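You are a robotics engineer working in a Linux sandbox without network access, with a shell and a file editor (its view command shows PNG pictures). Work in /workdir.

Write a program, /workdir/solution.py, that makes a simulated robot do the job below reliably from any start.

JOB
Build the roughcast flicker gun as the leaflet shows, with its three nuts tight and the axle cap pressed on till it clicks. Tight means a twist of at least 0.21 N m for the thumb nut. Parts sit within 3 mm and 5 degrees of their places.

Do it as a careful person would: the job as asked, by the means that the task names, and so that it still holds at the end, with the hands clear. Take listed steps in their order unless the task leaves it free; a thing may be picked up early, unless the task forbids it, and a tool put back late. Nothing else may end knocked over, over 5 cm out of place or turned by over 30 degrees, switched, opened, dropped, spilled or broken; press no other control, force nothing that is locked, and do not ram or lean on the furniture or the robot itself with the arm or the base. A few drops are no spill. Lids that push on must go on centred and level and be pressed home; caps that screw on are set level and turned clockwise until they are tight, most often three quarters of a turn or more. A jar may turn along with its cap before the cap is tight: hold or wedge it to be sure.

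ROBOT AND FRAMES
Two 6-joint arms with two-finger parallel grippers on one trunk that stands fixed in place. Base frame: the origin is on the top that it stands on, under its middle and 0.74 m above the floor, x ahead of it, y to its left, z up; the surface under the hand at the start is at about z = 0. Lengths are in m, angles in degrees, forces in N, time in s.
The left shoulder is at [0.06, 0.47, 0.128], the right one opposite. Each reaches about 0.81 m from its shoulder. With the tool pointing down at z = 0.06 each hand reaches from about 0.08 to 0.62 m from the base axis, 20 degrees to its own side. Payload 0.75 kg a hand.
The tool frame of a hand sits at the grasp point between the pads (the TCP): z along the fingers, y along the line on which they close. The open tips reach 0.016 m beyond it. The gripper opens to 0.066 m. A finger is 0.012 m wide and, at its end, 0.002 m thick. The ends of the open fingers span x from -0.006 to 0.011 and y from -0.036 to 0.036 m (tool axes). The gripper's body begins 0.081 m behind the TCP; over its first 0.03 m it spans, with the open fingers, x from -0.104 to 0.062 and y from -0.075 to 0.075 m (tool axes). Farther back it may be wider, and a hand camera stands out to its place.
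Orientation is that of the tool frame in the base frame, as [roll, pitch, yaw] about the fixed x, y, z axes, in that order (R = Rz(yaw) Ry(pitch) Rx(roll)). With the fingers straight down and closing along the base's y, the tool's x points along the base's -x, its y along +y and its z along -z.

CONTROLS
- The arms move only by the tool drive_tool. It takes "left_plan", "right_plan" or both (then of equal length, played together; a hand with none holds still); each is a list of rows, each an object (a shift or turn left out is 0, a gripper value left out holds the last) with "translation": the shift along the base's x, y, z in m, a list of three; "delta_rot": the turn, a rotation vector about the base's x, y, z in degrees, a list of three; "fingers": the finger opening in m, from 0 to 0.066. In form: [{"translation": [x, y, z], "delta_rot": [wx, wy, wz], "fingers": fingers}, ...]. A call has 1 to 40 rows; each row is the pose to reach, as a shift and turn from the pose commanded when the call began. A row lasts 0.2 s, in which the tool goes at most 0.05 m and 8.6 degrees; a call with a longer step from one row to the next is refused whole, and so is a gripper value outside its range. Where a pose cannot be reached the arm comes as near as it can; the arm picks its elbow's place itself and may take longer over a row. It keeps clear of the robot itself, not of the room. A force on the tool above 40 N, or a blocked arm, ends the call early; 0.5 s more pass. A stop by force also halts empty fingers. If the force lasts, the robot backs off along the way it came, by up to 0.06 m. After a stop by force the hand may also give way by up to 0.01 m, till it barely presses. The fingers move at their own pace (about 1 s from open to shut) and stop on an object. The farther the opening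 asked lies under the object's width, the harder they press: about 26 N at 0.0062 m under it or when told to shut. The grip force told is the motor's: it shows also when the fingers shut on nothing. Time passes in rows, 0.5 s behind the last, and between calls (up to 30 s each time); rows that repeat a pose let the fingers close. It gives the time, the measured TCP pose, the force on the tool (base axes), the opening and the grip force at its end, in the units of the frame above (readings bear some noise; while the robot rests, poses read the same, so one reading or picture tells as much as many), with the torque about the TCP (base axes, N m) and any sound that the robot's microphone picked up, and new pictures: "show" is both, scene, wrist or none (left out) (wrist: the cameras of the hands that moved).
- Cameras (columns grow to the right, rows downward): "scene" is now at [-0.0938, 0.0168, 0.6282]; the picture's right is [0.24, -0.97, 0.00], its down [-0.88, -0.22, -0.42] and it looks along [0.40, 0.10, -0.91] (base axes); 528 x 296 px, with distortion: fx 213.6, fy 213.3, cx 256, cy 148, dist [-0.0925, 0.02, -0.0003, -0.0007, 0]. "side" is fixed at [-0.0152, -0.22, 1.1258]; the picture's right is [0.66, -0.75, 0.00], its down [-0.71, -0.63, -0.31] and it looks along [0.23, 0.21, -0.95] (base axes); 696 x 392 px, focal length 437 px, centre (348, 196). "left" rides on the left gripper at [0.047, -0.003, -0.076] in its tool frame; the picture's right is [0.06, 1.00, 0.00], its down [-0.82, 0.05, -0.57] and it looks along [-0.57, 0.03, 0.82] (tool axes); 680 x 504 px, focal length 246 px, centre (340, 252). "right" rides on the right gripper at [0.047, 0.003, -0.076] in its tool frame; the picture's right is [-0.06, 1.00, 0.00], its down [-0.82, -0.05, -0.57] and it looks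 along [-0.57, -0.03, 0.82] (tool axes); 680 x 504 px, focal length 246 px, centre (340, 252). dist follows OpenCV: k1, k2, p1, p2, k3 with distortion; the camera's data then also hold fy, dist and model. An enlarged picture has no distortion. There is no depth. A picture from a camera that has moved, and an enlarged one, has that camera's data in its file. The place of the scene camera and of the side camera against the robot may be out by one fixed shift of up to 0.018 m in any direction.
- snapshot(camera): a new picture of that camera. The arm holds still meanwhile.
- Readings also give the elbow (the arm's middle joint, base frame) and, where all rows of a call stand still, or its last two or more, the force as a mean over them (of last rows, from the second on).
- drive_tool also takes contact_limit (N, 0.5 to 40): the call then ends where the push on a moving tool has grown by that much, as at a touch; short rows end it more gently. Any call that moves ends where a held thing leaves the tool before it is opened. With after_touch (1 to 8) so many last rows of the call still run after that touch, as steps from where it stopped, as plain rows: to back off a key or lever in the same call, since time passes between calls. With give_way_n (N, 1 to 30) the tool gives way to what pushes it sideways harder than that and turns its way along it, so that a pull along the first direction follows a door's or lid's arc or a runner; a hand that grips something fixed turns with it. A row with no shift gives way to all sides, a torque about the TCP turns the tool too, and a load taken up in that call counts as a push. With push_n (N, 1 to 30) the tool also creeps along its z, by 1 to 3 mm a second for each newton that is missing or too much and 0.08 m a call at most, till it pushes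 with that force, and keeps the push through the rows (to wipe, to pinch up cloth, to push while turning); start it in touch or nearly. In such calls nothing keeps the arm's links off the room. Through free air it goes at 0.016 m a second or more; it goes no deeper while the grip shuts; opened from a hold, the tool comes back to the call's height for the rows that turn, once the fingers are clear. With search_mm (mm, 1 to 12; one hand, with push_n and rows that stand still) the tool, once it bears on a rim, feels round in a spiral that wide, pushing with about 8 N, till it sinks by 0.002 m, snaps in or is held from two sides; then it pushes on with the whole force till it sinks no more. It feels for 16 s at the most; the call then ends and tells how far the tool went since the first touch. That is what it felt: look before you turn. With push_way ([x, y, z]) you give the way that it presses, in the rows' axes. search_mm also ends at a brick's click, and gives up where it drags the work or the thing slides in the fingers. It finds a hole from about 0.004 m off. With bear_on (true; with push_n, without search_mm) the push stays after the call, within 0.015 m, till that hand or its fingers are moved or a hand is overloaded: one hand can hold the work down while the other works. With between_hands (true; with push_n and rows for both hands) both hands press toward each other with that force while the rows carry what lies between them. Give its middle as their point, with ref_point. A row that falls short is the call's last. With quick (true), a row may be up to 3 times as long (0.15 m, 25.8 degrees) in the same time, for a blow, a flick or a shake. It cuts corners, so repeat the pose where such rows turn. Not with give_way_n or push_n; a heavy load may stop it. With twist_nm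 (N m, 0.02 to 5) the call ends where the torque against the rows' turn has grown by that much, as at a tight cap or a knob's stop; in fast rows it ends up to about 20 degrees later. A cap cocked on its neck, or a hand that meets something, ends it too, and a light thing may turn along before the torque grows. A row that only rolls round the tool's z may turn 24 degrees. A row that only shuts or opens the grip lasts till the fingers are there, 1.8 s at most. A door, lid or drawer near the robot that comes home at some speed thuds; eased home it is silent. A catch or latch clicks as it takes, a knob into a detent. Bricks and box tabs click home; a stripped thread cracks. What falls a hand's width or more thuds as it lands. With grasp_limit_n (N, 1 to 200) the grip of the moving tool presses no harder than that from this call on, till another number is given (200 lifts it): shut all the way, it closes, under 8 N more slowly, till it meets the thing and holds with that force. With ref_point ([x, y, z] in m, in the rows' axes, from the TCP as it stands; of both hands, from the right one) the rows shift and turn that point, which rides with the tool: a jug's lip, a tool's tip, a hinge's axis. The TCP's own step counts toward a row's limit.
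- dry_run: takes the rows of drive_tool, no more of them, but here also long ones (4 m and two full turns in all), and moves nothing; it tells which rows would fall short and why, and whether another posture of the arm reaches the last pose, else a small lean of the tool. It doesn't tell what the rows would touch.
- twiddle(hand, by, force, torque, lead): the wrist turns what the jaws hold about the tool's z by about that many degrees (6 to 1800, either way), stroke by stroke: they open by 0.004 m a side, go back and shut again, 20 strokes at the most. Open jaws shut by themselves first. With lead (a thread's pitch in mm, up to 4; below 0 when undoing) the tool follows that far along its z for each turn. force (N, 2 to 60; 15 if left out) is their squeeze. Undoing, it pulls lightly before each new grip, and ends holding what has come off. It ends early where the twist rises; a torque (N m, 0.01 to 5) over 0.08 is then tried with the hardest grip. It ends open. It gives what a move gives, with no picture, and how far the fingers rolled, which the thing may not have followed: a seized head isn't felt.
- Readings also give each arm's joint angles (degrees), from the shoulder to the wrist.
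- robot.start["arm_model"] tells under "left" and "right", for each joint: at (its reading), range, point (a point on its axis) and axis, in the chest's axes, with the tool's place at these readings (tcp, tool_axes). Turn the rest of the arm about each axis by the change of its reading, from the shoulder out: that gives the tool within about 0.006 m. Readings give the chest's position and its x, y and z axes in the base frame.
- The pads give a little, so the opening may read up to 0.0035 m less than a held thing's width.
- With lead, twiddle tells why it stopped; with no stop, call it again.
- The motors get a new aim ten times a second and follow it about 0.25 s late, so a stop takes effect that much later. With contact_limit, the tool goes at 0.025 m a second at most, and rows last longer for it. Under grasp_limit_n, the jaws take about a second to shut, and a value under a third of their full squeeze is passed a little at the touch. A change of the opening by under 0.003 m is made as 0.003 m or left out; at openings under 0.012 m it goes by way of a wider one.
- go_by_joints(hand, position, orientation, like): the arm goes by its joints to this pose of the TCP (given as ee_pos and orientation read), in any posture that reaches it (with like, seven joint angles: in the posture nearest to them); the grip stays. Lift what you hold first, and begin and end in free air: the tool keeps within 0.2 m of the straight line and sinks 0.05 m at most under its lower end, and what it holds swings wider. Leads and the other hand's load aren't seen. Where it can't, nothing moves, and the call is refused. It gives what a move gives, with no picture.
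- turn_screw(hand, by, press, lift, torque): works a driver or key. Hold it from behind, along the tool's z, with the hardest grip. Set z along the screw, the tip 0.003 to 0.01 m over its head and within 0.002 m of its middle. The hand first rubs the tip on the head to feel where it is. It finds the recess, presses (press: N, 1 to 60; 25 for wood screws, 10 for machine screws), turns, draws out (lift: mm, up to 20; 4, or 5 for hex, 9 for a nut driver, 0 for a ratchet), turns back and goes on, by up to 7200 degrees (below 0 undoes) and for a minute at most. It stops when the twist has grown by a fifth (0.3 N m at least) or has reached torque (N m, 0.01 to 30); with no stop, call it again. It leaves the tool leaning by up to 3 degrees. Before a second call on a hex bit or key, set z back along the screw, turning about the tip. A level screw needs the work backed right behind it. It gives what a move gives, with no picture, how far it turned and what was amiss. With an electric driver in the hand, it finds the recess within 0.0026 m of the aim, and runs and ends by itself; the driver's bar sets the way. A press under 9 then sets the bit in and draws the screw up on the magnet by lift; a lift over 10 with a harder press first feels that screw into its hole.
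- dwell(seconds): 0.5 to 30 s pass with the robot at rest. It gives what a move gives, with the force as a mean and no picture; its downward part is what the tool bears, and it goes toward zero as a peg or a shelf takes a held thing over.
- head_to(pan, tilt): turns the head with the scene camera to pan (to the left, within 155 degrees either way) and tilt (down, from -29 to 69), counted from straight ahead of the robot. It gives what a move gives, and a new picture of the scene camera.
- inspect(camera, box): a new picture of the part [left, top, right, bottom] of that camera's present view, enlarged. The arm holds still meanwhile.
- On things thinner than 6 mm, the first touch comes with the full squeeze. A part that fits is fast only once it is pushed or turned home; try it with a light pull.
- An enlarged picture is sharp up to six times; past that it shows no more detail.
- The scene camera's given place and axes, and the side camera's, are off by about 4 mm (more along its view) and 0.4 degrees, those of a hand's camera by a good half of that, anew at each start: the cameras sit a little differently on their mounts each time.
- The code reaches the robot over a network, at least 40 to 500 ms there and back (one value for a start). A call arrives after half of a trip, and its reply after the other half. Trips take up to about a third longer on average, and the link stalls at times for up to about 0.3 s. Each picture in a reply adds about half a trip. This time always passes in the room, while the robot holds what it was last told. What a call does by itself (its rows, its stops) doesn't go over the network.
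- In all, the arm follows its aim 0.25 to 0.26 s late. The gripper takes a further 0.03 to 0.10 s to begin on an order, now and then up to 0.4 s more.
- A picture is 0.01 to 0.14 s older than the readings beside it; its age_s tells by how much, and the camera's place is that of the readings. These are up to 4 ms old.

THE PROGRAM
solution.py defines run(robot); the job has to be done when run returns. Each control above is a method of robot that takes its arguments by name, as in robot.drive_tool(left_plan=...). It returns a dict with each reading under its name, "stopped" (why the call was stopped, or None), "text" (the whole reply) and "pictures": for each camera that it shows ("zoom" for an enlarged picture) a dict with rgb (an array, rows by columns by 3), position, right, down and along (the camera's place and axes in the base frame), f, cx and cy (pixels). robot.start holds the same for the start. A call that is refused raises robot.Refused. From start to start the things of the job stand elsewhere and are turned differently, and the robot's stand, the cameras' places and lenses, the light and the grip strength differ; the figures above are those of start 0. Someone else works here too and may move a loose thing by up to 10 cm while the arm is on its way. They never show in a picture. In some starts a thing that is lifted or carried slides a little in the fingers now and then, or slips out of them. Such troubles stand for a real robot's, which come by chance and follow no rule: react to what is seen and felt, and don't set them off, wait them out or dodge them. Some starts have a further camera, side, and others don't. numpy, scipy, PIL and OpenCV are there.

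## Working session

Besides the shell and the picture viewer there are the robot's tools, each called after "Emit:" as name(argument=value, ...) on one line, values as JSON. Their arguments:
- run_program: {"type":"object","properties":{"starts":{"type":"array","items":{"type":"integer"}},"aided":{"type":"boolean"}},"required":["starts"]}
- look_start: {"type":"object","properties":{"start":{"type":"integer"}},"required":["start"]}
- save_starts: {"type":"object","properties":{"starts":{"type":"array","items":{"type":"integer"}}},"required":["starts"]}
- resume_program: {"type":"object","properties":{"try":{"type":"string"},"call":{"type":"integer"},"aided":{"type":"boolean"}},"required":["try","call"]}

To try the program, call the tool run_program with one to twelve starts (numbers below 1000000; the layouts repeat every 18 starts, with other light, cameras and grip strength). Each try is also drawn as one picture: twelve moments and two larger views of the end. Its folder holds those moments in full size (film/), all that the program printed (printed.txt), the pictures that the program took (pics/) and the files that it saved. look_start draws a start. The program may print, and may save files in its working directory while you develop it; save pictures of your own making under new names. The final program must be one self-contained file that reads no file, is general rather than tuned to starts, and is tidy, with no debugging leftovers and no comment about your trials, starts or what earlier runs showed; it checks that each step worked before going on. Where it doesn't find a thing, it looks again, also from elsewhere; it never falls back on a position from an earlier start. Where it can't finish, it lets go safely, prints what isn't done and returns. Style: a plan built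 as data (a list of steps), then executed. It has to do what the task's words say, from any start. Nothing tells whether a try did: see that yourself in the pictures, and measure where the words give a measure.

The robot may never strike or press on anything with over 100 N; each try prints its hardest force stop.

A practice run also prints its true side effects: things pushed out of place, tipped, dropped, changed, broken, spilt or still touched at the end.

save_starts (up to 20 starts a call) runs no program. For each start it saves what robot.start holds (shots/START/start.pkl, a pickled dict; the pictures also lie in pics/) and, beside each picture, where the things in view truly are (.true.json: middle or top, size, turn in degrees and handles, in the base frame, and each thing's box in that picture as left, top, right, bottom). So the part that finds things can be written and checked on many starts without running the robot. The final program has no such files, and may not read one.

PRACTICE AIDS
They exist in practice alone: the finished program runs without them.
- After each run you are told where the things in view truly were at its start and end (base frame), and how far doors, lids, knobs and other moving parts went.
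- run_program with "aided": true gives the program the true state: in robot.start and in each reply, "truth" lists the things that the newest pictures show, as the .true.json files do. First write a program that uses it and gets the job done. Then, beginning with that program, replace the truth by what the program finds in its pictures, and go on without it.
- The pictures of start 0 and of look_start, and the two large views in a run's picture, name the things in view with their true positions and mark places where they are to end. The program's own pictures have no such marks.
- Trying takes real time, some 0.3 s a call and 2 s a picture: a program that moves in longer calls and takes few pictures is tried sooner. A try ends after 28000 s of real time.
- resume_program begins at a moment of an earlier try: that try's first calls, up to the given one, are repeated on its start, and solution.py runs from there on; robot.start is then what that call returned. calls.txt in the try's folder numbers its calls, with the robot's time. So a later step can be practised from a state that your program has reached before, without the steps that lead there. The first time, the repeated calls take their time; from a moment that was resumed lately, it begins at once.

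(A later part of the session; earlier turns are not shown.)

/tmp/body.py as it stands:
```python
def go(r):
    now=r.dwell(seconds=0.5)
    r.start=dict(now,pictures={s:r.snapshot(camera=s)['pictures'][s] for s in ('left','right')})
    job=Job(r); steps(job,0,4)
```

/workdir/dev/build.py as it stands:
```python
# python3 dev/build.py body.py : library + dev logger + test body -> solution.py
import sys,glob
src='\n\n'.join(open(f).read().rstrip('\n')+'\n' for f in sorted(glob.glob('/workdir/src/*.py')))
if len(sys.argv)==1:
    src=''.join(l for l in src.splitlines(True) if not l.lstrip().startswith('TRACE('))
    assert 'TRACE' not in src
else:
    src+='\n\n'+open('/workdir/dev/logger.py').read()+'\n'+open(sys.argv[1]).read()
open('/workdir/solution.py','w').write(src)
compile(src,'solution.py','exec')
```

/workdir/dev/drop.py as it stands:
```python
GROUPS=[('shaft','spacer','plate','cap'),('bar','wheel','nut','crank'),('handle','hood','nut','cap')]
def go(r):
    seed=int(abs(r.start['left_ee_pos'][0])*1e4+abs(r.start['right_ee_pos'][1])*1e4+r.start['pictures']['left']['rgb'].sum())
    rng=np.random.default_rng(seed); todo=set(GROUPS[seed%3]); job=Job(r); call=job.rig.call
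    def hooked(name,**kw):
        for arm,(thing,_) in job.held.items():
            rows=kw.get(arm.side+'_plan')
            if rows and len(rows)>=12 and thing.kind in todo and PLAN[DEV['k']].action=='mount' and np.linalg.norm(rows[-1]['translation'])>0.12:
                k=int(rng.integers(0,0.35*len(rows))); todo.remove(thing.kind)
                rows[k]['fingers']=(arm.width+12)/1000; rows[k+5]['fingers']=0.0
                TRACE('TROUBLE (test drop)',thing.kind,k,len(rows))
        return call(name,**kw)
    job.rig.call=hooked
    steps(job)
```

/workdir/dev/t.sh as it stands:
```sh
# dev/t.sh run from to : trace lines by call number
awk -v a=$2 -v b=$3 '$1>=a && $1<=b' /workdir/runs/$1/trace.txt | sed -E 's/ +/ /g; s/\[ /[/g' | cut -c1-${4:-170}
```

```bash
cd /workdir; cat runs/061_*/trace.txt | grep minded | awk '{print $4, $5}' | sort -n | awk 'NR<=8 || NR%10==0' | tr '\n' ';'; echo; grep -c minded runs/061_*/trace.txt | tr '\n' ' '; echo; grep -n TROUBLE runs/061_start{129,140,142,136}/trace.txt | cut -c1-200
```

```text
1.03 0.30;1.10 0.37;1.24 1.00;1.26 1.00;1.27 0.36;1.28 0.57;1.30 0.99;1.31 0.89;1.33 0.47;1.37 0.84;1.40 1.00;1.43 0.99;1.49 0.67;
runs/061_start127/trace.txt:2 runs/061_start129/trace.txt:6 runs/061_start133/trace.txt:5 runs/061_start134/trace.txt:3 runs/061_start135/trace.txt:5 runs/061_start136/trace.txt:3 runs/061_start137/trace.txt:3 runs/061_start138/trace.txt:8 runs/061_start139/trace.txt:4 runs/061_start140/trace.txt:6 runs/061_start141/trace.txt:4 runs/061_start142/trace.txt:2 
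runs/061_start129/trace.txt:41:127 247s TROUBLE first wheel the left hand lost what it held
runs/061_start129/trace.txt:58:186 318s TROUBLE first wheel the wheel is not on its seat
runs/061_start129/trace.txt:72:241 419s TROUBLE first wheel the wheel had to be taken off the gun
runs/061_start129/trace.txt:97:275 515s TROUBLE first spacer the fingers did not close on the spacer
runs/061_start129/trace.txt:455:873 1459s TROUBLE tighten the second nut the nut slid out of the fingers
runs/061_start129/trace.txt:526:1025 1679s TROUBLE tighten the third nut the nut slid out of the fingers
runs/061_start140/trace.txt:168:297 646s TROUBLE handle the handle has moved
runs/061_start140/trace.txt:217:382 781s TROUBLE hood the hood is not on its seat
runs/061_start140/trace.txt:280:487 984s TROUBLE set on the first nut the left hand lost what it held
runs/061_start140/trace.txt:329:595 1173s TROUBLE tighten the first nut the nut slid out of the fingers
runs/061_start142/trace.txt:188:326 601s TROUBLE hood the hood is not where it was
runs/061_start136/trace.txt:138:255 580s TROUBLE fourth wheel the wheel is not where it was
runs/061_start136/trace.txt:145:282 618s TROUBLE fourth wheel the left hand lost what it held
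```

```bash
cd /workdir; bash dev/t.sh 061_start129 100 300 200; echo ======; bash dev/t.sh 061_start140 350 440 200
```

```text
101 197s sight#7 shaft <314.7 459.7 58.8 y-1.4 t1.1> d [3. -0.5 -0.6 -0.1 -1.3 -0. ] m 0.77/0.72 seen 0.98
101 197s in hand 13.40 [2.84 -0.46 -0.71 -0.09 -1.3 -0.03]
102 197s sight#8 frame <339.6 20.3 -0.3 y-84.7 t0.0> d [-0. 0.2 -0.2 -0. -0. -0. ] m 0.85/0.84 seen 0.98
105 204s sight#9 shaft <307.6 36.9 190.7 y-85.2 t0.4> d [0.1 -0. -0.1 0. 0.2 -0. ] m 0.77/0.66 seen 0.99
105 204s in hand 13.40 [-0.03 -0.01 -0.12 0.01 0.18 -0. ]
106 204s sight#10 frame <339.4 20.2 -0.4 y-84.7 t0.1> d [0. -0.2 -0.4 -0. 0.1 -0. ] m 0.87/0.84 seen 0.51
108 208s above [-0.68 2.16 4.79 0.33 0.43 -0.06]
109 209s peck [0.01 3.09 -0.47 0.52 -0.57 0.47] [4.2 -6. 7.4]
110 211s peck [-0.39 3.88 -0.34 0.61 -0.77 0.51] [3.8 -6.2 7.2]
112 214s above [-3.26 2.72 1.09 0.07 0.54 0.18]
113 215s peck [-1.45 4.04 -0.54 0.78 -0.66 0.31] [4.9 -4.8 5.7]
114 217s peck [0.24 0.51 -4.67 0.09 -0.96 0.2 ] [0.6 -2.7 0.7]
115 224s down [-0.57 -0.03 -0.37 -0.21 -0.11 -0.16] [-1.7 0.1 2.2] None
119 228s sight#11 shaft <339.5 20.7 4.8 y-84.8 t0.6> d [-0.7 0.1 0.8 0.1 -0.6 -0.1] m 0.77/0.65 seen 0.82
119 228s seated square shaft (1.71 0.62) 1.42
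119 228s STATE s6 119
119 228s == first wheel left 2.78 <259.6 215.0 0.0 y-3.6 t0.0> <0.4 -0.4 27.6 y-45.0 t170.0> -270 66.00
123 241s sight#12 wheel <259.4 215.2 -0.4 y-4.4 t0.1> d [-0.1 0.2 -0.4 -0. -0.1 -0.8] m 0.82/0.74 seen 0.97
125 244s at grip 0.80 [-0.63 -1.45 0.31]
126 245s shut 31.10 [-0.36 -1.52 0.57 0.04 -0.1 0.44]
127 247s TROUBLE first wheel the left hand lost what it held
131 253s sight#13 frame <339.6 20.3 -0.3 y-84.7 t0.0> d [-0.2 0.2 -0.3 -0. -0. 0. ] m 0.84/0.82 seen 0.86
147 253s survey#14 gone new (wheel <258.4 214.7 0.0 y-3.5 t0.0>) missing ['spacer'] {'spacer': array([475.33, -614.64])}
147 253s == first wheel left 3.03 <258.4 214.7 0.0 y-3.5 t0.0> <0.6 0.0 27.6 y0.0 t170.0> 0 66.00
151 290s sight#15 wheel <258.2 215.0 -0.1 y-4.0 t0.1> d [-0.3 0.2 -0.1 -0. -0.1 -0.6] m 0.78/0.75 seen 1.02
153 293s at grip 0.80 [-1.76 0.66 0.47]
154 294s shut 30.00 [-1.23 0.43 0.69 -0.12 -0.09 -0.61]
157 296s sight#16 wheel <256.9 215.8 49.6 y-4.5 t0.3> d [0.4 0.3 -0.6 -0.1 -0. -0.1] m 0.75/0.65 seen 0.93
157 296s in hand 30.00 [0.27 0.34 -0.64 -0.08 -0.02 -0.07]
158 296s sight#17 frame <339.6 20.3 -0.3 y-84.7 t0.0> d [0. -0. -0.3 -0. -0. 0. ] m 0.84/0.83 seen 0.86
161 305s sight#18 wheel <251.6 -29.8 184.8 y-84.5 t0.0> d [0.2 -0. -6.4 -0.1 0. 0.3] m 0.75/0.65 seen 0.90
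161 305s in hand 29.80 [0.01 -0. -6.47 -0.1 0.06 0.28]
162 305s sight#19 shaft <339.3 20.4 4.9 y-84.9 t0.4> d [0.5 -0.4 0. 0.3 0.5 -0.1] m 0.72/0.71 seen 0.96
167 311s sight#20 wheel <335.3 18.5 4.0 y-84.5 t0.5> d [1.8 -3.1 -3. -0.3 -0.4 0.4] m 0.32/0.22 seen 0.57
167 311s seated first wheel (4.60 0.47) 0.55
170 318s sight#21 frame <339.4 20.3 -0.1 y-84.7 t0.0> d [-1.8 1. -0.1 -0. -0. -0. ] m 0.79/0.70 seen 0.86
186 318s survey#22 gone new (wheel <265.2 13.8 4.0 y-3.9 t0.0>) missing ['spacer'] {'spacer': array([475.34, -614.67])}
186 318s TROUBLE first wheel the wheel is not on its seat
187 318s sight#23 frame <339.5 20.2 -0.3 y-84.7 t0.0> d [0. 0.2 -0.3 -0. -0. -0. ] m 0.84/0.81 seen 0.74
203 318s survey#24 gone new missing ['spacer'] {'spacer': array([475.34, -614.63])}
203 318s detour wheel inf (left 1.68 <280.0 160.0 0.0 y-84.7 t0.0>)
207 386s sight#25 wheel <265.0 13.4 3.8 y-5.6 t0.1> d [-0.2 -0.3 -0.2 0.1 -0.1 -1.6] m 0.72/0.67 seen 1.00
209 389s at grip 0.80 [-0.4 1.64 0.94]
210 391s shut 30.20 [-0.2 2.16 1.31 -0.17 -0.47 0.1 ]
214 395s sight#26 wheel <262.8 10.2 177.3 y-5.7 t2.1> d [-1.2 1.2 -0.4 0.2 -2.2 -0.1] m 0.79/0.72 seen 0.92
214 395s in hand 30.20 [-1.23 1.29 -0.36 0.17 -2.22 -0.06]
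217 407s sight#27 wheel <277.1 159.4 25.7 y-86.0 t2.3> d [-0.6 -0.3 -2.2 -0.5 1.7 -1. ] m 0.73/0.66 seen 0.95
217 407s in hand 30.10 [-0.55 -0.31 -2.18 -0.5 1.67 -0.99]
223 415s sight#28 wheel <280.6 159.0 0.3 y-84.7 t0.1> d [1. 0.5 0.3 0.1 -0.1 0.1] m 0.83/0.80 seen 0.99
225 419s sight#29 frame <339.6 20.2 -0.3 y-84.7 t0.0> d [-0. 0.1 -0.3 -0. -0. 0. ] m 0.84/0.82 seen 0.86
241 419s survey#30 gone new missing ['spacer'] {'spacer': array([475.35, -614.63])}
241 419s TROUBLE first wheel the wheel had to be taken off the gun
241 419s == first wheel left 3.47 <158.1 -121.3 -0.0 y-12.8 t0.0> <0.7 1.2 28.1 y-120.0 t160.0> -180 54.00
245 460s sight#31 hood <394.7 -275.8 -0.0 y75.8 t0.1> d [0.1 0. -0. -0.1 0. -0.1] m 0.73/0.67 seen 1.00
245 460s minded 1.40 1.00
246 460s sight#32 wheel <158.3 -121.7 -0.1 y-12.6 t0.2> d [0.3 -0.3 -0.1 0.2 -0. 0.2] m 0.82/0.78 seen 0.97
248 463s at grip 0.80 [-0.11 1.19 -2.03]
249 465s shut 30.10 [0.04 0.59 -0.47 -0.1 -0.04 0.12]
252 467s sight#33 wheel <158.2 -120.4 45.7 y-12.9 t1.0> d [0.1 -1.1 -0. -0.1 0.1 -0.4] m 0.81/0.67 seen 0.91
252 467s in hand 30.10 [0.05 -0.96 -0.14 -0.1 0.07 -0.37]
253 467s sight#34 frame <339.5 19.9 -0.1 y-84.5 t0.0> d [0.3 -0.2 -0.1 0. -0. 0.3] m 0.85/0.68 seen 0.18
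256 480s sight#35 wheel <389.8 108.4 194.0 y95.6 t0.4> d [0.1 0.1 -0. 0.1 -0. 0.2] m 0.74/0.72 seen 0.92
256 480s in hand 30.10 [0.05 0.04 0. 0.11 -0.04 0.16]
257 480s sight#36 shaft <339.6 20.6 4.6 y-85.1 t0.4> d [1.4 -0.7 -0.3 -0.3 -0.3 -0.4] m 0.77/0.71 seen 0.87
259 485s above [0.26 0.36 3.97 0.2 -0.37 -0.07]
260 486s peck [-0.76 0.04 -7.83 0.18 -0.02 -0.12] [1.8 -4.5 2.7]
261 490s down [-0.83 -0.15 55.23 0.04 0.25 0.18] [0.1 -1.9 1.4] None
265 494s sight#37 wheel <339.2 20.5 7.0 y95.2 t0.1> d [-1. 0.2 -0. 0. -0.1 -0.4] m 0.85/0.85 seen 0.61
265 494s seated first wheel (1.05 0.36) 1.70
265 494s STATE s7 265
265 494s == first spacer right 3.01 <292.2 -442.8 0.0 y0.0 t0.0> <0.4 -1.4 20.6 y105.0 t160.0> 45 42.00
270 507s sight#38 hood <394.2 -275.5 0.4 y75.8 t0.1> d [0.2 0.5 0.4 -0.1 -0. -0.1] m 0.69/0.66 seen 1.00
270 507s minded 1.35 1.00
271 507s sight#39 spacer <291.6 -442.8 0.3 y-5.5 t0.0> d [-0.6 0. 0.3 0. 0. -5.5] m 0.80/0.72 seen 1.00
273 512s at grip 0.80 [-0.37 -0.62 -0.49]
274 513s shut 0.00 [-0.64 0.06 1.19 -0.11 -0.04 -0.19]
275 515s TROUBLE first spacer the fingers did not close on the spacer
278 521s sight#40 frame <339.6 20.3 -0.3 y-84.7 t0.0> d [-1. 0.2 -0.2 -0. -0. -0.3] m 0.84/0.83 seen 0.84
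294 521s survey#41 gone (spacer <291.6 -442.8 0.3 y-5.5 t0.0>) new (spacer <282.4 -512.0 0.0 y0.0 t0.0>) missing ['spacer'] {'spacer': array([475.32, -614.62])}
294 521s == first spacer right 3.19 <282.4 -512.0 0.0 y0.0 t0.0> <0.0 1.4 20.6 y-90.0 t160.0> -120 42.00
298 550s sight#42 hood <394.6 -275.8 0.0 y75.8 t0.1> d [0.1 0.1 0. -0.1 0. -0.1] m 0.73/0.69 seen 1.00
298 550s minded 1.41 1.00
299 550s sight#43 spacer <281.5 -511.9 0.1 y-0.0 t0.0> d [-0.9 0. 0.1 0. 0. -0. ] m 0.77/0.72 seen 1.00
======
354 750s sight#73 hood <422.8 -184.2 -0.7 y-86.8 t0.0> d [0.4 0.7 -0.7 -0. -0. -0.3] m 0.62/0.56 seen 0.99
356 755s at grip 0.80 [0.23 -1.63 0.15]
357 757s shut 3.00 [-0.24 -0.73 0.78 -0.19 -0.13 -0.43]
361 759s sight#74 hood <416.1 -186.1 41.8 y-89.0 t3.2> d [0.6 -4.1 -2.3 -2.4 1. -2. ] m 0.68/0.61 seen 0.57
361 759s in hand 3.00 [0.78 -4.21 -2.62 -2.45 0.97 -1.99]
362 759s sight#75 frame <347.5 29.0 -0.0 y-91.6 t0.0> d [0. 0.4 -0. -0. 0. -0. ] m 0.80/0.77 seen 0.57
368 769s sight#76 hood <351.5 25.9 19.1 y-102.4 t0.4> d [3. 4.1 15.1 0.2 -0.3 -10.8] m 0.21/0.16 seen 0.74
368 769s seated hood (15.48 10.81) 0.37
371 781s sight#77 frame <347.3 29.0 -0.0 y-91.6 t0.0> d [0. -0.2 -0. -0. 0. 0. ] m 0.78/0.75 seen 0.57
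382 781s survey#78 gone new (hood <390.0 -174.4 -0.0 y-66.1 t0.1>) missing [] {}
382 781s TROUBLE hood the hood is not on its seat
383 781s sight#79 frame <347.4 29.0 -0.0 y-91.6 t0.0> d [-0. 0.1 -0. -0. 0. -0. ] m 0.80/0.78 seen 0.57
394 781s survey#80 gone new missing [] {}
394 781s == hood right 3.86 <390.0 -174.4 -0.0 y-66.1 t0.1> <3.3 -66.1 110.6 y180.0 t150.0> -360 0.00
399 827s sight#81 hood <390.6 -174.3 -1.3 y-66.4 t0.1> d [0.2 0.6 -1.2 0.1 0.1 -0.3] m 0.62/0.59 seen 0.92
401 832s at grip 0.80 [-0.3 0.52 -0.52]
402 833s shut 3.00 [-0.31 0.65 1.09 0.02 0.06 0.18]
406 835s sight#82 hood <387.5 -171.3 47.6 y-61.4 t0.5> d [-5.5 -2. -0.5 -0.5 0.3 4.7] m 0.64/0.60 seen 0.79
406 835s in hand 3.00 [-5.42 -2.23 -0.77 -0.49 0.29 4.73]
407 835s sight#83 frame <347.5 29.0 -0.0 y-91.6 t0.0> d [0. 0. -0. -0. 0. 0.] m 0.80/0.79 seen 0.57
411 846s sight#84 hood <345.9 33.1 193.0 y-91.3 t1.0> d [-0. -0.4 0.1 -0.8 -0.4 0. ] m 0.70/0.64 seen 0.56
411 846s in hand 3.00 [0.11 -0.37 -0. -0.85 -0.36 0.01]
413 850s above [-0.69 -2.86 1.07 -0.59 -0.11 0.03]
414 852s peck [-1.01 -2.53 -1.05 -0.08 0.65 0.14] [4. 8.3 3.4]
415 854s peck [-2.26 -2.62 -2.06 0.12 0.93 0.16] [4.8 7.7 3. ]
417 856s above [0.98 -2.64 0.96 -0.34 -0.33 0.18]
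418 858s peck [-0.99 -1.5 -2.96 0.16 0.42 0.29] [4.2 8.2 3.3]
419 860s peck [-0.94 -1.53 -3.09 0.36 0.7 0.41] [4.3 4.7 1.5]
421 862s above [1.11 -0.11 3.38 -0.24 -0.14 0.02]
422 864s peck [-1.14 -0.65 -4.34 0.26 0.51 0.25] [3.3 7.5 3.9]
423 865s above [-3.25 -0.2 15.53 0.66 1.09 0.18]
424 867s peck [-7.05 -1.9 11.48 1.15 1.96 0.49] [3.7 7.1 4.7]
425 868s peck [-8.64 -3.29 9.62 1.17 2.25 1. ] [2.8 8.9 6.6]
426 871s peck [-0.15 0.25 -3.76 0.26 0.31 0.05] [3.9 7. 1.3]
427 874s peck [-0.43 0.25 -4.78 -0. 0.34 -0.2 ] [5.1 7.9 0.4]
428 877s down [-5.89 -1.1 104.56 0.72 1.68 0.33] [-1.9 -3.8 0.1] stopped in row 5 (right hand): the force on the tool changed by as much as was asked; the commanded pose now lies on the row's line, as
429 878s down [-4.15 -1. 105.62 0.95 1.36 0.57] [-3.1 -5.5 -2.6] stopped in row 3 (right hand): the force on the tool changed by as much as was asked; the commanded pose now lies on the row's line, as
431 881s sight#85 frame <347.3 28.9 0.1 y-91.7 t0.0> d [0.1 -0.2 0.1 -0. 0. -0.1] m 0.77/0.70 seen 0.46
436 884s sight#86 hood <344.7 9.8 194.0 y-91.2 t11.1> d [20.1 -1.1 1. -0.5 -11.1 0.7] m 0.60/0.56 seen 0.56
436 884s in hand 3.00 [20.12 -1.14 1.03 -0.55 -11.15 0.74]
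440 893s sight#87 hood <345.8 28.5 191.2 y-92.1 t0.9> d [0.2 -0.1 -0.2 0. -0.4 -0.3] m 0.65/0.56 seen 0.52
440 893s in hand 3.00 [0.17 -0.06 -0.21 0.01 -0.44 -0.29]
```

```bash
cd /workdir; cp -r src /tmp/src_061; python3 dev/build.py; cp solution.py /tmp/final_e.py; sed -e 's/0.35\*len(rows)/min(0.8*len(rows),len(rows)-6)/' -e "s/^GROUPS=.*/GROUPS=[('shaft','spacer','cap'),('bar','wheel','crank'),('handle','spacer','nut'),('wheel','hood','plate')]/" -e 's/seed%3/seed%4/' dev/drop.py > /tmp/body.py; cat /tmp/body.py; python3 dev/build.py /tmp/body.py
```

```text
GROUPS=[('shaft','spacer','cap'),('bar','wheel','crank'),('handle','spacer','nut'),('wheel','hood','plate')]
def go(r):
    seed=int(abs(r.start['left_ee_pos'][0])*1e4+abs(r.start['right_ee_pos'][1])*1e4+r.start['pictures']['left']['rgb'].sum())
    rng=np.random.default_rng(seed); todo=set(GROUPS[seed%4]); job=Job(r); call=job.rig.call
    def hooked(name,**kw):
        for arm,(thing,_) in job.held.items():
            rows=kw.get(arm.side+'_plan')
            if rows and len(rows)>=12 and thing.kind in todo and PLAN[DEV['k']].action=='mount' and np.linalg.norm(rows[-1]['translation'])>0.12:
                k=int(rng.integers(0,min(0.8*len(rows),len(rows)-6))); todo.remove(thing.kind)
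                rows[k]['fingers']=(arm.width+12)/1000; rows[k+5]['fingers']=0.0
                TRACE('TROUBLE (test drop)',thing.kind,k,len(rows))
        return call(name,**kw)
    job.rig.call=hooked
    steps(job)
```

Emit:
run_program(starts=[143,144,145,146,147,148,149,150,151,152], aided=true)

```text
start 143: the program ran to its end; ended at 1958 s after 1044 calls; force stops 0; side effects: none; picture: runs/062_start143/film.png
truly, at the start (base frame, m): flicker gun frame middle [0.34, 0.039, 0.085], turned -93.0 degrees; square shaft middle [0.315, 0.46, 0.092], turned -90.0 degrees; spring comb wheel middle [0.262, 0.257, 0.009], turned -91.0 degrees; nylon spacer middle [0.191, -0.186, 0.006], turned -14.0 degrees; spring comb wheel middle [0.215, 0.454, 0.009], turned -163.0 degrees; nylon spacer middle [0.168, -0.381, 0.006], turned 103.0 degrees; spring comb wheel middle [0.292, -0.138, 0.009], turned -98.0 degrees; nylon spacer middle [0.398, -0.151, 0.006], turned 125.0 degrees; spring comb wheel middle [0.265, -0.27, 0.009], turned -90.0 degrees; flicker bar middle [0.38, 0.46, 0.07], turned -90.0 degrees; wooden carrying handle middle [0.341, 0.534, 0.056], turned -57.0 degrees; curved hood middle [0.538, -0.419, 0.056], turned -106.0 degrees; upper side plate middle [0.433, 0.284, 0.013], turned -92.0 degrees; crank middle [0.478, 0.076, 0.025], turned -98.0 degrees; thumb nut middle [0.111, 0.025, 0.007], turned -159.0 degrees; thumb nut middle [0.142, 0.187, 0.007], turned -18.0 degrees
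truly, at the end (base frame, m): flicker gun frame middle [0.293, 0.013, 0.085], turned -92.0 degrees; square shaft middle [0.289, 0.008, 0.082], turned 178.0 degrees; spring comb wheel middle [0.289, 0.009, 0.016], turned -92.0 degrees; nylon spacer middle [0.289, 0.008, 0.031], turned 16.0 degrees; spring comb wheel middle [0.289, 0.009, 0.106], turned -2.0 degrees; spring comb wheel middle [0.289, 0.009, 0.046], turned -91.0 degrees; nylon spacer middle [0.289, 0.009, 0.091], turned 28.0 degrees; spring comb wheel middle [0.289, 0.009, 0.076], turned -92.0 degrees; flicker bar middle [0.298, -0.051, 0.06], turned -166.0 degrees; wooden carrying handle middle [0.367, 0.091, 0.06], turned -134.0 degrees; curved hood middle [0.287, -0.002, 0.06], turned -92.0 degrees; upper side plate middle [0.294, 0.013, 0.13], turned -92.0 degrees; crank middle [0.288, -0.024, 0.167], turned -92.0 degrees; thumb nut middle [0.213, -0.069, 0.128], turned -92.0 degrees; thumb nut middle [0.367, 0.09, 0.128], turned -83.0 degrees; thumb nut middle [0.359, -0.014, 0.128], turned 172.0 degrees
square shaft: the shaft is not on its seat
first spacer: the spacer is not on its seat
second spacer: the spacer hangs above its seat
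second spacer: the spacer has moved
second spacer: the spacer has moved
second spacer: the spacer has moved
second spacer: the spacer has moved
second spacer: the spacer has moved
second spacer: the spacer has moved
second spacer: the spacer has moved
second spacer: the spacer had to be taken off the gun
tighten the first nut: it bears 0.40 N m
tighten the second nut: it bears 0.44 N m
tighten the third nut: it bears 0.33 N m
axle cap: the cap is not on its seat
DONE
wall 3377 cpu 609 calls 1044

start 144: the program ran to its end; ended at 944 s after 464 calls; force stops 0; side effects: fg hood is still touched; picture: runs/062_start144/film.png
truly, at the start (base frame, m): flicker gun frame middle [0.3, 0.055, 0.085], turned -80.0 degrees; square shaft middle [0.265, 0.46, 0.092], turned -90.0 degrees; spring comb wheel middle [0.014, 0.123, 0.009], turned -3.0 degrees; nylon spacer middle [0.026, -0.197, 0.006], turned 177.0 degrees; spring comb wheel middle [0.18, 0.32, 0.009], turned -14.0 degrees; nylon spacer middle [0.353, -0.371, 0.006], turned 126.0 degrees; spring comb wheel middle [0.115, -0.074, 0.009], turned 174.0 degrees; nylon spacer middle [0.609, -0.384, 0.006], turned 81.0 degrees; spring comb wheel middle [0.219, -0.25, 0.009], turned -98.0 degrees; flicker bar middle [0.33, 0.46, 0.07], turned -90.0 degrees; wooden carrying handle middle [0.378, 0.436, 0.07], turned 104.0 degrees; curved hood middle [0.379, -0.23, 0.056], turned -90.0 degrees; upper side plate middle [0.38, 0.294, 0.013], turned -94.0 degrees; crank middle [0.439, 0.008, 0.025], turned -86.0 degrees; thumb nut middle [0.146, 0.095, 0.007], turned 65.0 degrees; thumb nut middle [0.236, -0.146, 0.007], turned -145.0 degrees
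truly, at the end (base frame, m): flicker gun frame middle [0.299, 0.055, 0.085], turned -80.0 degrees; square shaft middle [0.296, 0.05, 0.082], turned -171.0 degrees; spring comb wheel middle [0.296, 0.05, 0.046], turned -80.0 degrees; nylon spacer middle [0.296, 0.05, 0.031], turned -141.0 degrees; spring comb wheel middle [0.296, 0.05, 0.106], turned 99.0 degrees; nylon spacer middle [0.296, 0.05, 0.061], turned 56.0 degrees; spring comb wheel middle [0.296, 0.049, 0.016], turned -171.0 degrees; nylon spacer middle [0.296, 0.049, 0.091], turned 84.0 degrees; spring comb wheel middle [0.296, 0.05, 0.076], turned -81.0 degrees; flicker bar middle [0.318, -0.007, 0.06], turned -162.0 degrees; wooden carrying handle middle [0.356, 0.146, 0.06], turned 63.0 degrees; curved hood middle [0.378, -0.092, 0.11], turned -102.0 degrees; upper side plate middle [0.38, 0.294, 0.013], turned -94.0 degrees; crank middle [0.443, -0.104, 0.025], turned -109.0 degrees; thumb nut middle [0.148, 0.096, 0.007], turned 65.0 degrees; thumb nut middle [0.236, -0.146, 0.007], turned -145.0 degrees
bring the crank within reach: the crank is not where it was
second wheel: the wheel is not on its seat
second wheel: the wheel has moved
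second wheel: the wheel had to be taken off the gun
hood: the hood is not seen in the hand
hood: no free way for the right arm
hood: the right arm cannot reach a pose
hood: the right arm cannot reach a pose
hood: the right arm cannot reach a pose
hood: the right arm cannot reach a pose
hood: the right arm cannot reach a pose
hood: the right arm cannot reach a pose
hood: the right arm cannot reach a pose
hood: the right arm cannot reach a pose
hood: the right arm cannot reach a pose
hood: the right arm cannot reach a pose
hood: the right arm cannot reach a pose
hood: the right arm cannot reach a pose
hood: the right arm cannot reach a pose
hood: the right arm cannot reach a pose
step 16 Trouble('it failed 16 times')
wall 2148 cpu 454 calls 464

start 145: the program ran to its end; ended at 1505 s after 895 calls; force stops 0; side effects: none; picture: runs/062_start145/film.png
truly, at the start (base frame, m): flicker gun frame middle [0.363, 0.04, 0.085], turned -88.0 degrees; square shaft middle [0.315, 0.46, 0.092], turned -90.0 degrees; spring comb wheel middle [0.258, 0.217, 0.009], turned -96.0 degrees; nylon spacer middle [0.124, -0.203, 0.006], turned 155.0 degrees; spring comb wheel middle [0.246, 0.35, 0.009], turned 165.0 degrees; nylon spacer middle [0.429, -0.234, 0.006], turned 82.0 degrees; spring comb wheel middle [0.185, -0.096, 0.009], turned -103.0 degrees; nylon spacer middle [0.39, -0.335, 0.006], turned -120.0 degrees; spring comb wheel middle [0.257, -0.243, 0.009], turned 72.0 degrees; flicker bar middle [0.38, 0.46, 0.07], turned -90.0 degrees; wooden carrying handle middle [0.356, 0.526, 0.056], turned 104.0 degrees; curved hood middle [0.543, -0.376, 0.056], turned -94.0 degrees; upper side plate middle [0.423, 0.304, 0.013], turned -90.0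 degrees; crank middle [0.489, 0.078, 0.025], turned -93.0 degrees; thumb nut middle [0.151, 0.197, 0.007], turned -74.0 degrees; thumb nut middle [0.221, 0.07, 0.007], turned 148.0 degrees
truly, at the end (base frame, m): flicker gun frame middle [0.363, 0.042, 0.085], turned -88.0 degrees; square shaft middle [0.359, 0.036, 0.082], turned -179.0 degrees; spring comb wheel middle [0.359, 0.036, 0.046], turned -89.0 degrees; nylon spacer middle [0.359, 0.037, 0.031], turned -178.0 degrees; spring comb wheel middle [0.359, 0.037, 0.076], turned -179.0 degrees; nylon spacer middle [0.359, 0.037, 0.061], turned 92.0 degrees; spring comb wheel middle [0.36, 0.036, 0.016], turned -89.0 degrees; nylon spacer middle [0.358, 0.037, 0.091], turned -103.0 degrees; spring comb wheel middle [0.359, 0.037, 0.106], turned 91.0 degrees; flicker bar middle [0.373, -0.023, 0.06], turned -77.0 degrees; wooden carrying handle middle [0.432, 0.124, 0.06], turned 25.0 degrees; curved hood middle [0.359, 0.025, 0.06], turned -88.0 degrees; upper side plate middle [0.364, 0.042, 0.13], turned -88.0 degrees; crank middle [0.36, 0.005, 0.168], turned -89.0 degrees; thumb nut middle [0.432, 0.123, 0.128], turned 1.0 degrees; thumb nut middle [0.431, 0.019, 0.128], turned -175.0 degrees
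second wheel: the wheel is not on its seat
flicker bar: the bar is not on its seat
tighten the first nut: it bears 0.45 N m
tighten the second nut: it bears 0.37 N m
tighten the third nut: it bears 0.52 N m
crank: the crank is not on its seat
DONE
wall 2522 cpu 371 calls 895

start 146: the program ran to its end; ended at 1516 s after 925 calls; force stops 0; side effects: none; picture: runs/062_start146/film.png
truly, at the start (base frame, m): flicker gun frame middle [0.342, 0.035, 0.085], turned -88.0 degrees; square shaft middle [0.315, 0.46, 0.092], turned -90.0 degrees; spring comb wheel middle [0.318, 0.218, 0.009], turned -99.0 degrees; nylon spacer middle [0.101, -0.015, 0.006], turned 160.0 degrees; spring comb wheel middle [0.184, 0.29, 0.009], turned -104.0 degrees; nylon spacer middle [0.072, -0.26, 0.006], turned 67.0 degrees; spring comb wheel middle [0.244, -0.142, 0.009], turned -93.0 degrees; nylon spacer middle [0.47, -0.435, 0.006], turned -68.0 degrees; spring comb wheel middle [0.268, -0.323, 0.009], turned -88.0 degrees; flicker bar middle [0.38, 0.46, 0.07], turned -90.0 degrees; wooden carrying handle middle [0.427, 0.54, 0.056], turned -144.0 degrees; curved hood middle [0.423, -0.281, 0.056], turned -84.0 degrees; upper side plate middle [0.558, 0.365, 0.013], turned -105.0 degrees; crank middle [0.481, 0.072, 0.025], turned -83.0 degrees; thumb nut middle [0.112, 0.144, 0.007], turned 163.0 degrees; thumb nut middle [0.12, 0.085, 0.007], turned 92.0 degrees
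truly, at the end (base frame, m): flicker gun frame middle [0.343, 0.041, 0.085], turned -84.0 degrees; square shaft middle [0.34, 0.035, 0.082], turned -174.0 degrees; spring comb wheel middle [0.34, 0.035, 0.016], turned -84.0 degrees; nylon spacer middle [0.341, 0.036, 0.091], turned 21.0 degrees; spring comb wheel middle [0.34, 0.035, 0.046], turned 6.0 degrees; nylon spacer middle [0.34, 0.035, 0.061], turned 111.0 degrees; spring comb wheel middle [0.341, 0.036, 0.076], turned -175.0 degrees; nylon spacer middle [0.34, 0.035, 0.031], turned 14.0 degrees; spring comb wheel middle [0.341, 0.036, 0.106], turned 5.0 degrees; flicker bar middle [0.358, -0.022, 0.06], turned -161.0 degrees; wooden carrying handle middle [0.406, 0.128, 0.06], turned 149.0 degrees; curved hood middle [0.339, 0.024, 0.06], turned -84.0 degrees; upper side plate middle [0.343, 0.041, 0.13], turned -85.0 degrees; crank middle [0.344, 0.003, 0.167], turned -84.0 degrees; thumb nut middle [0.413, 0.023, 0.128], turned 111.0 degrees; thumb nut middle [0.406, 0.127, 0.128], turned 48.0 degrees
first wheel: the wheel is not on its seat
hood: the hood is not seen in the hand
upper plate: the plate is not on its seat
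tighten the first nut: it bears 0.36 N m
tighten the second nut: it bears 0.37 N m
tighten the third nut: it bears 0.34 N m
DONE
wall 2695 cpu 413 calls 925

start 147: the program ran to its end; ended at 1615 s after 1054 calls; force stops 0; side effects: none; picture: runs/062_start147/film.png
truly, at the start (base frame, m): flicker gun frame middle [0.342, 0.025, 0.085], turned -85.0 degrees; square shaft middle [0.315, 0.46, 0.092], turned -90.0 degrees; spring comb wheel middle [0.258, 0.214, 0.009], turned -94.0 degrees; nylon spacer middle [0.131, -0.364, 0.006], turned -49.0 degrees; spring comb wheel middle [0.226, 0.354, 0.009], turned -82.0 degrees; nylon spacer middle [0.292, -0.444, 0.006], turned -7.0 degrees; spring comb wheel middle [0.157, -0.123, 0.009], turned -13.0 degrees; nylon spacer middle [0.569, -0.319, 0.006], turned -82.0 degrees; spring comb wheel middle [0.174, -0.258, 0.009], turned 95.0 degrees; flicker bar middle [0.38, 0.46, 0.07], turned -90.0 degrees; wooden carrying handle middle [0.373, 0.503, 0.056], turned -58.0 degrees; curved hood middle [0.398, -0.268, 0.056], turned 76.0 degrees; upper side plate middle [0.439, 0.291, 0.013], turned -90.0 degrees; crank middle [0.492, 0.026, 0.025], turned -98.0 degrees; thumb nut middle [0.173, 0.082, 0.007], turned -8.0 degrees; thumb nut middle [0.163, 0.176, 0.007], turned 97.0 degrees
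truly, at the end (base frame, m): flicker gun frame middle [0.339, 0.025, 0.085], turned -84.0 degrees; square shaft middle [0.336, 0.019, 0.082], turned -174.0 degrees; spring comb wheel middle [0.336, 0.019, 0.046], turned -85.0 degrees; nylon spacer middle [0.336, 0.02, 0.061], turned 94.0 degrees; spring comb wheel middle [0.336, 0.019, 0.076], turned -84.0 degrees; nylon spacer middle [0.336, 0.019, 0.031], turned 141.0 degrees; spring comb wheel middle [0.336, 0.02, 0.016], turned 6.0 degrees; nylon spacer middle [0.336, 0.019, 0.091], turned -34.0 degrees; spring comb wheel middle [0.336, 0.019, 0.106], turned 96.0 degrees; flicker bar middle [0.354, -0.039, 0.06], turned -171.0 degrees; wooden carrying handle middle [0.402, 0.111, 0.06], turned 163.0 degrees; curved hood middle [0.336, 0.008, 0.06], turned -84.0 degrees; upper side plate middle [0.339, 0.025, 0.13], turned -84.0 degrees; crank middle [0.339, -0.012, 0.167], turned -84.0 degrees; thumb nut middle [0.409, 0.007, 0.128], turned -40.0 degrees; thumb nut middle [0.403, 0.111, 0.128], turned 50.0 degrees
first wheel: the wheel is not on its seat
third spacer: the spacer is not where it was
flicker bar: the bar is not on its seat
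tighten the first nut: it bears 0.39 N m
tighten the second nut: it bears 0.35 N m
tighten the third nut: it bears 0.36 N m
crank: the crank is not on its seat
DONE
wall 2985 cpu 473 calls 1054

start 148: the program ran to its end; ended at 1637 s after 1008 calls; force stops 0; side effects: none; picture: runs/062_start148/film.png
truly, at the start (base frame, m): flicker gun frame middle [0.343, 0.041, 0.085], turned -93.0 degrees; square shaft middle [0.315, 0.46, 0.092], turned -90.0 degrees; spring comb wheel middle [0.265, 0.22, 0.009], turned -90.0 degrees; nylon spacer middle [0.284, -0.311, 0.006], turned -5.0 degrees; spring comb wheel middle [0.204, 0.359, 0.009], turned -31.0 degrees; nylon spacer middle [0.429, -0.371, 0.006], turned 31.0 degrees; spring comb wheel middle [0.245, -0.151, 0.009], turned -87.0 degrees; nylon spacer middle [0.603, -0.287, 0.006], turned -96.0 degrees; spring comb wheel middle [0.172, -0.273, 0.009], turned 86.0 degrees; flicker bar middle [0.38, 0.46, 0.07], turned -90.0 degrees; wooden carrying handle middle [0.573, 0.292, 0.056], turned 170.0 degrees; curved hood middle [0.425, -0.237, 0.056], turned -86.0 degrees; upper side plate middle [0.439, 0.29, 0.013], turned -90.0 degrees; crank middle [0.485, -0.055, 0.025], turned -95.0 degrees; thumb nut middle [0.176, 0.094, 0.007], turned 0.0 degrees; thumb nut middle [0.155, 0.037, 0.007], turned -144.0 degrees
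truly, at the end (base frame, m): flicker gun frame middle [0.337, 0.04, 0.085], turned -91.0 degrees; square shaft middle [0.333, 0.035, 0.082], turned 179.0 degrees; spring comb wheel middle [0.333, 0.035, 0.016], turned -91.0 degrees; nylon spacer middle [0.334, 0.036, 0.031], turned 45.0 degrees; spring comb wheel middle [0.334, 0.036, 0.106], turned 179.0 degrees; nylon spacer middle [0.333, 0.035, 0.061], turned -45.0 degrees; spring comb wheel middle [0.333, 0.035, 0.046], turned -91.0 degrees; nylon spacer middle [0.333, 0.036, 0.091], turned -47.0 degrees; spring comb wheel middle [0.333, 0.035, 0.076], turned 89.0 degrees; flicker bar middle [0.345, -0.024, 0.06], turned -156.0 degrees; wooden carrying handle middle [0.41, 0.119, 0.06], turned 143.0 degrees; curved hood middle [0.332, 0.024, 0.06], turned -91.0 degrees; upper side plate middle [0.338, 0.041, 0.13], turned -91.0 degrees; crank middle [0.332, 0.003, 0.167], turned -91.0 degrees; thumb nut middle [0.259, -0.044, 0.128], turned 1.0 degrees; thumb nut middle [0.41, 0.119, 0.128], turned 171.0 degrees
square shaft: the shaft is not on its seat
first spacer: the spacer is not on its seat
tighten the first nut: it bears 0.38 N m
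tighten the second nut: it bears 0.33 N m
tighten the third nut: it bears 0.44 N m
axle cap: the cap is not on its seat
DONE
wall 3170 cpu 561 calls 1008

start 149: the program ran to its end; ended at 2065 s after 1220 calls; force stops 0; side effects: none; picture: runs/062_start149/film.png
truly, at the start (base frame, m): flicker gun frame middle [0.357, 0.043, 0.085], turned -85.0 degrees; square shaft middle [0.315, 0.46, 0.092], turned -90.0 degrees; spring comb wheel middle [0.226, 0.229, 0.009], turned -88.0 degrees; nylon spacer middle [0.342, -0.471, 0.006], turned -41.0 degrees; spring comb wheel middle [0.097, 0.266, 0.009], turned -1.0 degrees; nylon spacer middle [0.08, -0.261, 0.006], turned -97.0 degrees; spring comb wheel middle [0.238, -0.145, 0.009], turned -99.0 degrees; nylon spacer middle [0.424, -0.358, 0.006], turned 70.0 degrees; spring comb wheel middle [0.264, -0.286, 0.009], turned -91.0 degrees; flicker bar middle [0.38, 0.46, 0.07], turned -90.0 degrees; wooden carrying handle middle [0.301, 0.353, 0.056], turned -158.0 degrees; curved hood middle [0.412, -0.161, 0.056], turned -89.0 degrees; upper side plate middle [0.428, 0.277, 0.013], turned -90.0 degrees; crank middle [0.498, 0.023, 0.025], turned -88.0 degrees; thumb nut middle [0.137, 0.169, 0.007], turned -35.0 degrees; thumb nut middle [0.194, 0.05, 0.007], turned -61.0 degrees
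truly, at the end (base frame, m): flicker gun frame middle [0.355, 0.055, 0.085], turned -78.0 degrees; square shaft middle [0.353, 0.05, 0.082], turned -168.0 degrees; spring comb wheel middle [0.353, 0.05, 0.016], turned 102.0 degrees; nylon spacer middle [0.353, 0.05, 0.061], turned -93.0 degrees; spring comb wheel middle [0.353, 0.049, 0.046], turned -78.0 degrees; nylon spacer middle [0.353, 0.05, 0.091], turned 161.0 degrees; spring comb wheel middle [0.353, 0.049, 0.076], turned -78.0 degrees; nylon spacer middle [0.353, 0.049, 0.031], turned 100.0 degrees; spring comb wheel middle [0.353, 0.05, 0.106], turned -80.0 degrees; flicker bar middle [0.377, -0.006, 0.06], turned -149.0 degrees; wooden carrying handle middle [0.408, 0.148, 0.06], turned -158.0 degrees; curved hood middle [0.354, 0.038, 0.06], turned -78.0 degrees; upper side plate middle [0.356, 0.055, 0.13], turned -77.0 degrees; crank middle [0.36, 0.018, 0.167], turned -77.0 degrees; thumb nut middle [0.409, 0.148, 0.128], turned -64.0 degrees; thumb nut middle [0.426, 0.045, 0.128], turned -136.0 degrees
bring the crank within reach: the crank has moved
first wheel: the wheel is not on its seat
first wheel: the wheel had to be taken off the gun
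flicker bar: the bar is not on its seat
flicker bar: the fingers did not close on the bar
flicker bar: the right arm was stopped: out of reach
tighten the first nut: it bears 0.33 N m
tighten the second nut: the nut slid out of the fingers
tighten the second nut: it bears 0.40 N m
tighten the third nut: it bears 0.34 N m
crank: the crank is not where it was
DONE
wall 3457 cpu 623 calls 1220

start 150: the program ran to its end; ended at 4621 s after 2277 calls; force stops 0; side effects: none; picture: runs/062_start150/film.png
truly, at the start (base frame, m): flicker gun frame middle [0.335, 0.044, 0.085], turned -82.0 degrees; square shaft middle [0.315, 0.46, 0.092], turned -90.0 degrees; spring comb wheel middle [0.213, 0.225, 0.009], turned -89.0 degrees; nylon spacer middle [0.181, -0.328, 0.006], turned -60.0 degrees; spring comb wheel middle [0.217, 0.382, 0.009], turned -160.0 degrees; nylon spacer middle [0.397, -0.383, 0.006], turned -135.0 degrees; spring comb wheel middle [0.086, -0.111, 0.009], turned -4.0 degrees; nylon spacer middle [0.156, -0.222, 0.006], turned -100.0 degrees; spring comb wheel middle [0.589, -0.324, 0.009], turned 98.0 degrees; flicker bar middle [0.38, 0.46, 0.07], turned -90.0 degrees; wooden carrying handle middle [0.259, 0.511, 0.056], turned 159.0 degrees; curved hood middle [0.357, -0.211, 0.056], turned 179.0 degrees; upper side plate middle [0.439, 0.29, 0.013], turned -90.0 degrees; crank middle [0.496, 0.0, 0.025], turned -85.0 degrees; thumb nut middle [0.077, 0.022, 0.007], turned 4.0 degrees; thumb nut middle [0.19, 0.082, 0.007], turned 126.0 degrees
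truly, at the end (base frame, m): flicker gun frame middle [0.335, 0.045, 0.085], turned -82.0 degrees; square shaft middle [0.332, 0.04, 0.082], turned -172.0 degrees; wooden carrying handle middle [0.394, 0.135, 0.06], turned 107.0 degrees; curved hood middle [0.333, 0.03, 0.06], turned -82.0 degrees; upper side plate middle [0.336, 0.045, 0.13], turned -82.0 degrees; crank middle [0.336, 0.007, 0.167], turned -82.0 degrees; thumb nut middle [0.27, -0.05, 0.128], turned 70.0 degrees; thumb nut middle [0.405, 0.031, 0.128], turned 67.0 degrees; thumb nut middle [0.394, 0.134, 0.128], turned -108.0 degrees; axle cap middle [0.567, -0.41, 0.008], turned 136.0 degrees; flicker gun leaflet middle [0.627, -0.006, 0.133], turned -90.0 degrees; long plaster leaf middle [0.305, -0.56, 0.01], turned 0.0 degrees; long plaster leaf middle [0.445, -0.56, 0.01], turned 0.0 degrees; long plaster leaf middle [0.305, -0.63, 0.01], turned 0.0 degrees; long plaster leaf middle [0.445, -0.63, 0.01], turned 0.0 degrees; long plaster leaf middle [0.305, -0.7, 0.01], turned 0.0 degrees
first wheel: the wheel is not on its seat
flicker bar: the bar is not on its seat
tighten the first nut: it bears 0.35 N m
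tighten the second nut: it bears 0.43 N m
tighten the third nut: it bears 0.34 N m
crank: the crank is not on its seat
crank: the crank is not on its seat
crank: no crank is to be seen
crank: no crank is to be seen
crank: no crank is to be seen
crank: no crank is to be seen
crank: no crank is to be seen
crank: no crank is to be seen
crank: no crank is to be seen
crank: no crank is to be seen
crank: no crank is to be seen
crank: no crank is to be seen
crank: no crank is to be seen
crank: no crank is to be seen
crank: no crank is to be seen
crank: no crank is to be seen
step 24 Trouble('it failed 16 times')
wall 6202 cpu 2573 calls 2277

start 151: the program ran to its end; ended at 1514 s after 892 calls; force stops 0; side effects: none; picture: runs/062_start151/film.png
truly, at the start (base frame, m): flicker gun frame middle [0.277, 0.042, 0.085], turned -93.0 degrees; square shaft middle [0.265, 0.46, 0.092], turned -90.0 degrees; spring comb wheel middle [0.209, 0.224, 0.009], turned -86.0 degrees; nylon spacer middle [0.091, -0.14, 0.006], turned -39.0 degrees; spring comb wheel middle [0.191, 0.351, 0.009], turned -171.0 degrees; nylon spacer middle [0.277, -0.383, 0.006], turned 128.0 degrees; spring comb wheel middle [0.215, -0.14, 0.009], turned -90.0 degrees; nylon spacer middle [0.378, -0.488, 0.006], turned 69.0 degrees; spring comb wheel middle [0.176, -0.273, 0.009], turned 169.0 degrees; flicker bar middle [0.33, 0.46, 0.07], turned -90.0 degrees; wooden carrying handle middle [0.193, 0.442, 0.056], turned -49.0 degrees; curved hood middle [0.365, -0.222, 0.056], turned -91.0 degrees; upper side plate middle [0.383, 0.278, 0.013], turned -92.0 degrees; crank middle [0.438, 0.01, 0.025], turned -93.0 degrees; thumb nut middle [0.109, -0.026, 0.007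], turned 151.0 degrees; thumb nut middle [0.011, -0.11, 0.007], turned 110.0 degrees
truly, at the end (base frame, m): flicker gun frame middle [0.276, 0.052, 0.085], turned -85.0 degrees; square shaft middle [0.273, 0.046, 0.082], turned -175.0 degrees; spring comb wheel middle [0.273, 0.047, 0.016], turned 5.0 degrees; nylon spacer middle [0.273, 0.046, 0.031], turned -11.0 degrees; spring comb wheel middle [0.273, 0.046, 0.106], turned 95.0 degrees; nylon spacer middle [0.273, 0.046, 0.091], turned -177.0 degrees; spring comb wheel middle [0.272, 0.046, 0.046], turned -86.0 degrees; nylon spacer middle [0.272, 0.047, 0.061], turned 153.0 degrees; spring comb wheel middle [0.272, 0.046, 0.076], turned -176.0 degrees; flicker bar middle [0.289, -0.011, 0.06], turned -155.0 degrees; wooden carrying handle middle [0.339, 0.138, 0.06], turned 117.0 degrees; curved hood middle [0.271, 0.036, 0.06], turned -85.0 degrees; upper side plate middle [0.275, 0.052, 0.13], turned -85.0 degrees; crank middle [0.276, 0.015, 0.167], turned -85.0 degrees; thumb nut middle [0.206, -0.039, 0.128], turned 161.0 degrees; thumb nut middle [0.345, 0.034, 0.128], turned 143.0 degrees
first wheel: the wheel is not where it was
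first wheel: the wheel is not on its seat
flicker bar: the bar is not on its seat
tighten the first nut: it bears 0.43 N m
tighten the second nut: the nut slid out of the fingers
tighten the second nut: it bears 0.35 N m
tighten the third nut: it bears 0.35 N m
DONE
wall 2958 cpu 474 calls 892

start 152: the program ran to its end; ended at 3470 s after 947 calls; force stops 0; side effects: none; picture: runs/062_start152/film.png
truly, at the start (base frame, m): flicker gun frame middle [0.36, 0.033, 0.085], turned -93.0 degrees; square shaft middle [0.315, 0.46, 0.092], turned -90.0 degrees; spring comb wheel middle [0.228, 0.222, 0.009], turned -77.0 degrees; nylon spacer middle [0.208, -0.239, 0.006], turned -77.0 degrees; spring comb wheel middle [0.08, 0.317, 0.009], turned -158.0 degrees; nylon spacer middle [0.103, -0.358, 0.006], turned 162.0 degrees; spring comb wheel middle [0.273, -0.141, 0.009], turned -86.0 degrees; nylon spacer middle [0.302, -0.295, 0.006], turned -91.0 degrees; spring comb wheel middle [0.094, -0.245, 0.009], turned -168.0 degrees; flicker bar middle [0.38, 0.46, 0.07], turned -90.0 degrees; wooden carrying handle middle [0.304, 0.551, 0.056], turned -102.0 degrees; curved hood middle [0.432, -0.204, 0.056], turned -88.0 degrees; upper side plate middle [0.429, 0.289, 0.013], turned -88.0 degrees; crank middle [0.498, 0.06, 0.025], turned -92.0 degrees; thumb nut middle [0.082, -0.115, 0.007], turned -46.0 degrees; thumb nut middle [0.122, 0.059, 0.007], turned 115.0 degrees
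truly, at the end (base frame, m): flicker gun frame middle [0.36, 0.033, 0.085], turned -93.0 degrees; square shaft middle [0.356, 0.028, 0.082], turned 177.0 degrees; spring comb wheel middle [0.356, 0.028, 0.016], turned -93.0 degrees; nylon spacer middle [0.313, -0.02, 0.01], turned -154.0 degrees; spring comb wheel middle [0.08, 0.317, 0.009], turned -158.0 degrees; nylon spacer middle [0.356, 0.028, 0.061], turned -66.0 degrees; spring comb wheel middle [0.356, 0.027, 0.046], turned -93.0 degrees; nylon spacer middle [0.356, 0.028, 0.031], turned -106.0 degrees; spring comb wheel middle [0.356, 0.028, 0.076], turned 177.0 degrees; flicker bar middle [0.38, 0.46, 0.07], turned -90.0 degrees; wooden carrying handle middle [0.304, 0.551, 0.056], turned -102.0 degrees; curved hood middle [0.432, -0.204, 0.056], turned -88.0 degrees; upper side plate middle [0.429, 0.289, 0.013], turned -88.0 degrees; crank middle [0.198, -0.031, 0.025], turned -92.0 degrees; thumb nut middle [0.082, -0.115, 0.007], turned -46.0 degrees; thumb nut middle [0.122, 0.059, 0.007], turned 115.0 degrees
first spacer: the spacer is not on its seat
third spacer: there is no way to take it
third spacer: no spacer is to be seen
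third spacer: there is no way to take it
third spacer: no spacer is to be seen
third spacer: there is no way to take it
third spacer: no spacer is to be seen
third spacer: there is no way to take it
third spacer: no spacer is to be seen
third spacer: there is no way to take it
third spacer: no spacer is to be seen
third spacer: there is no way to take it
third spacer: no spacer is to be seen
third spacer: there is no way to take it
third spacer: no spacer is to be seen
third spacer: there is no way to take it
third spacer: no spacer is to be seen
step 12 Trouble('it failed 16 times')
wall 5779 cpu 2958 calls 947
```

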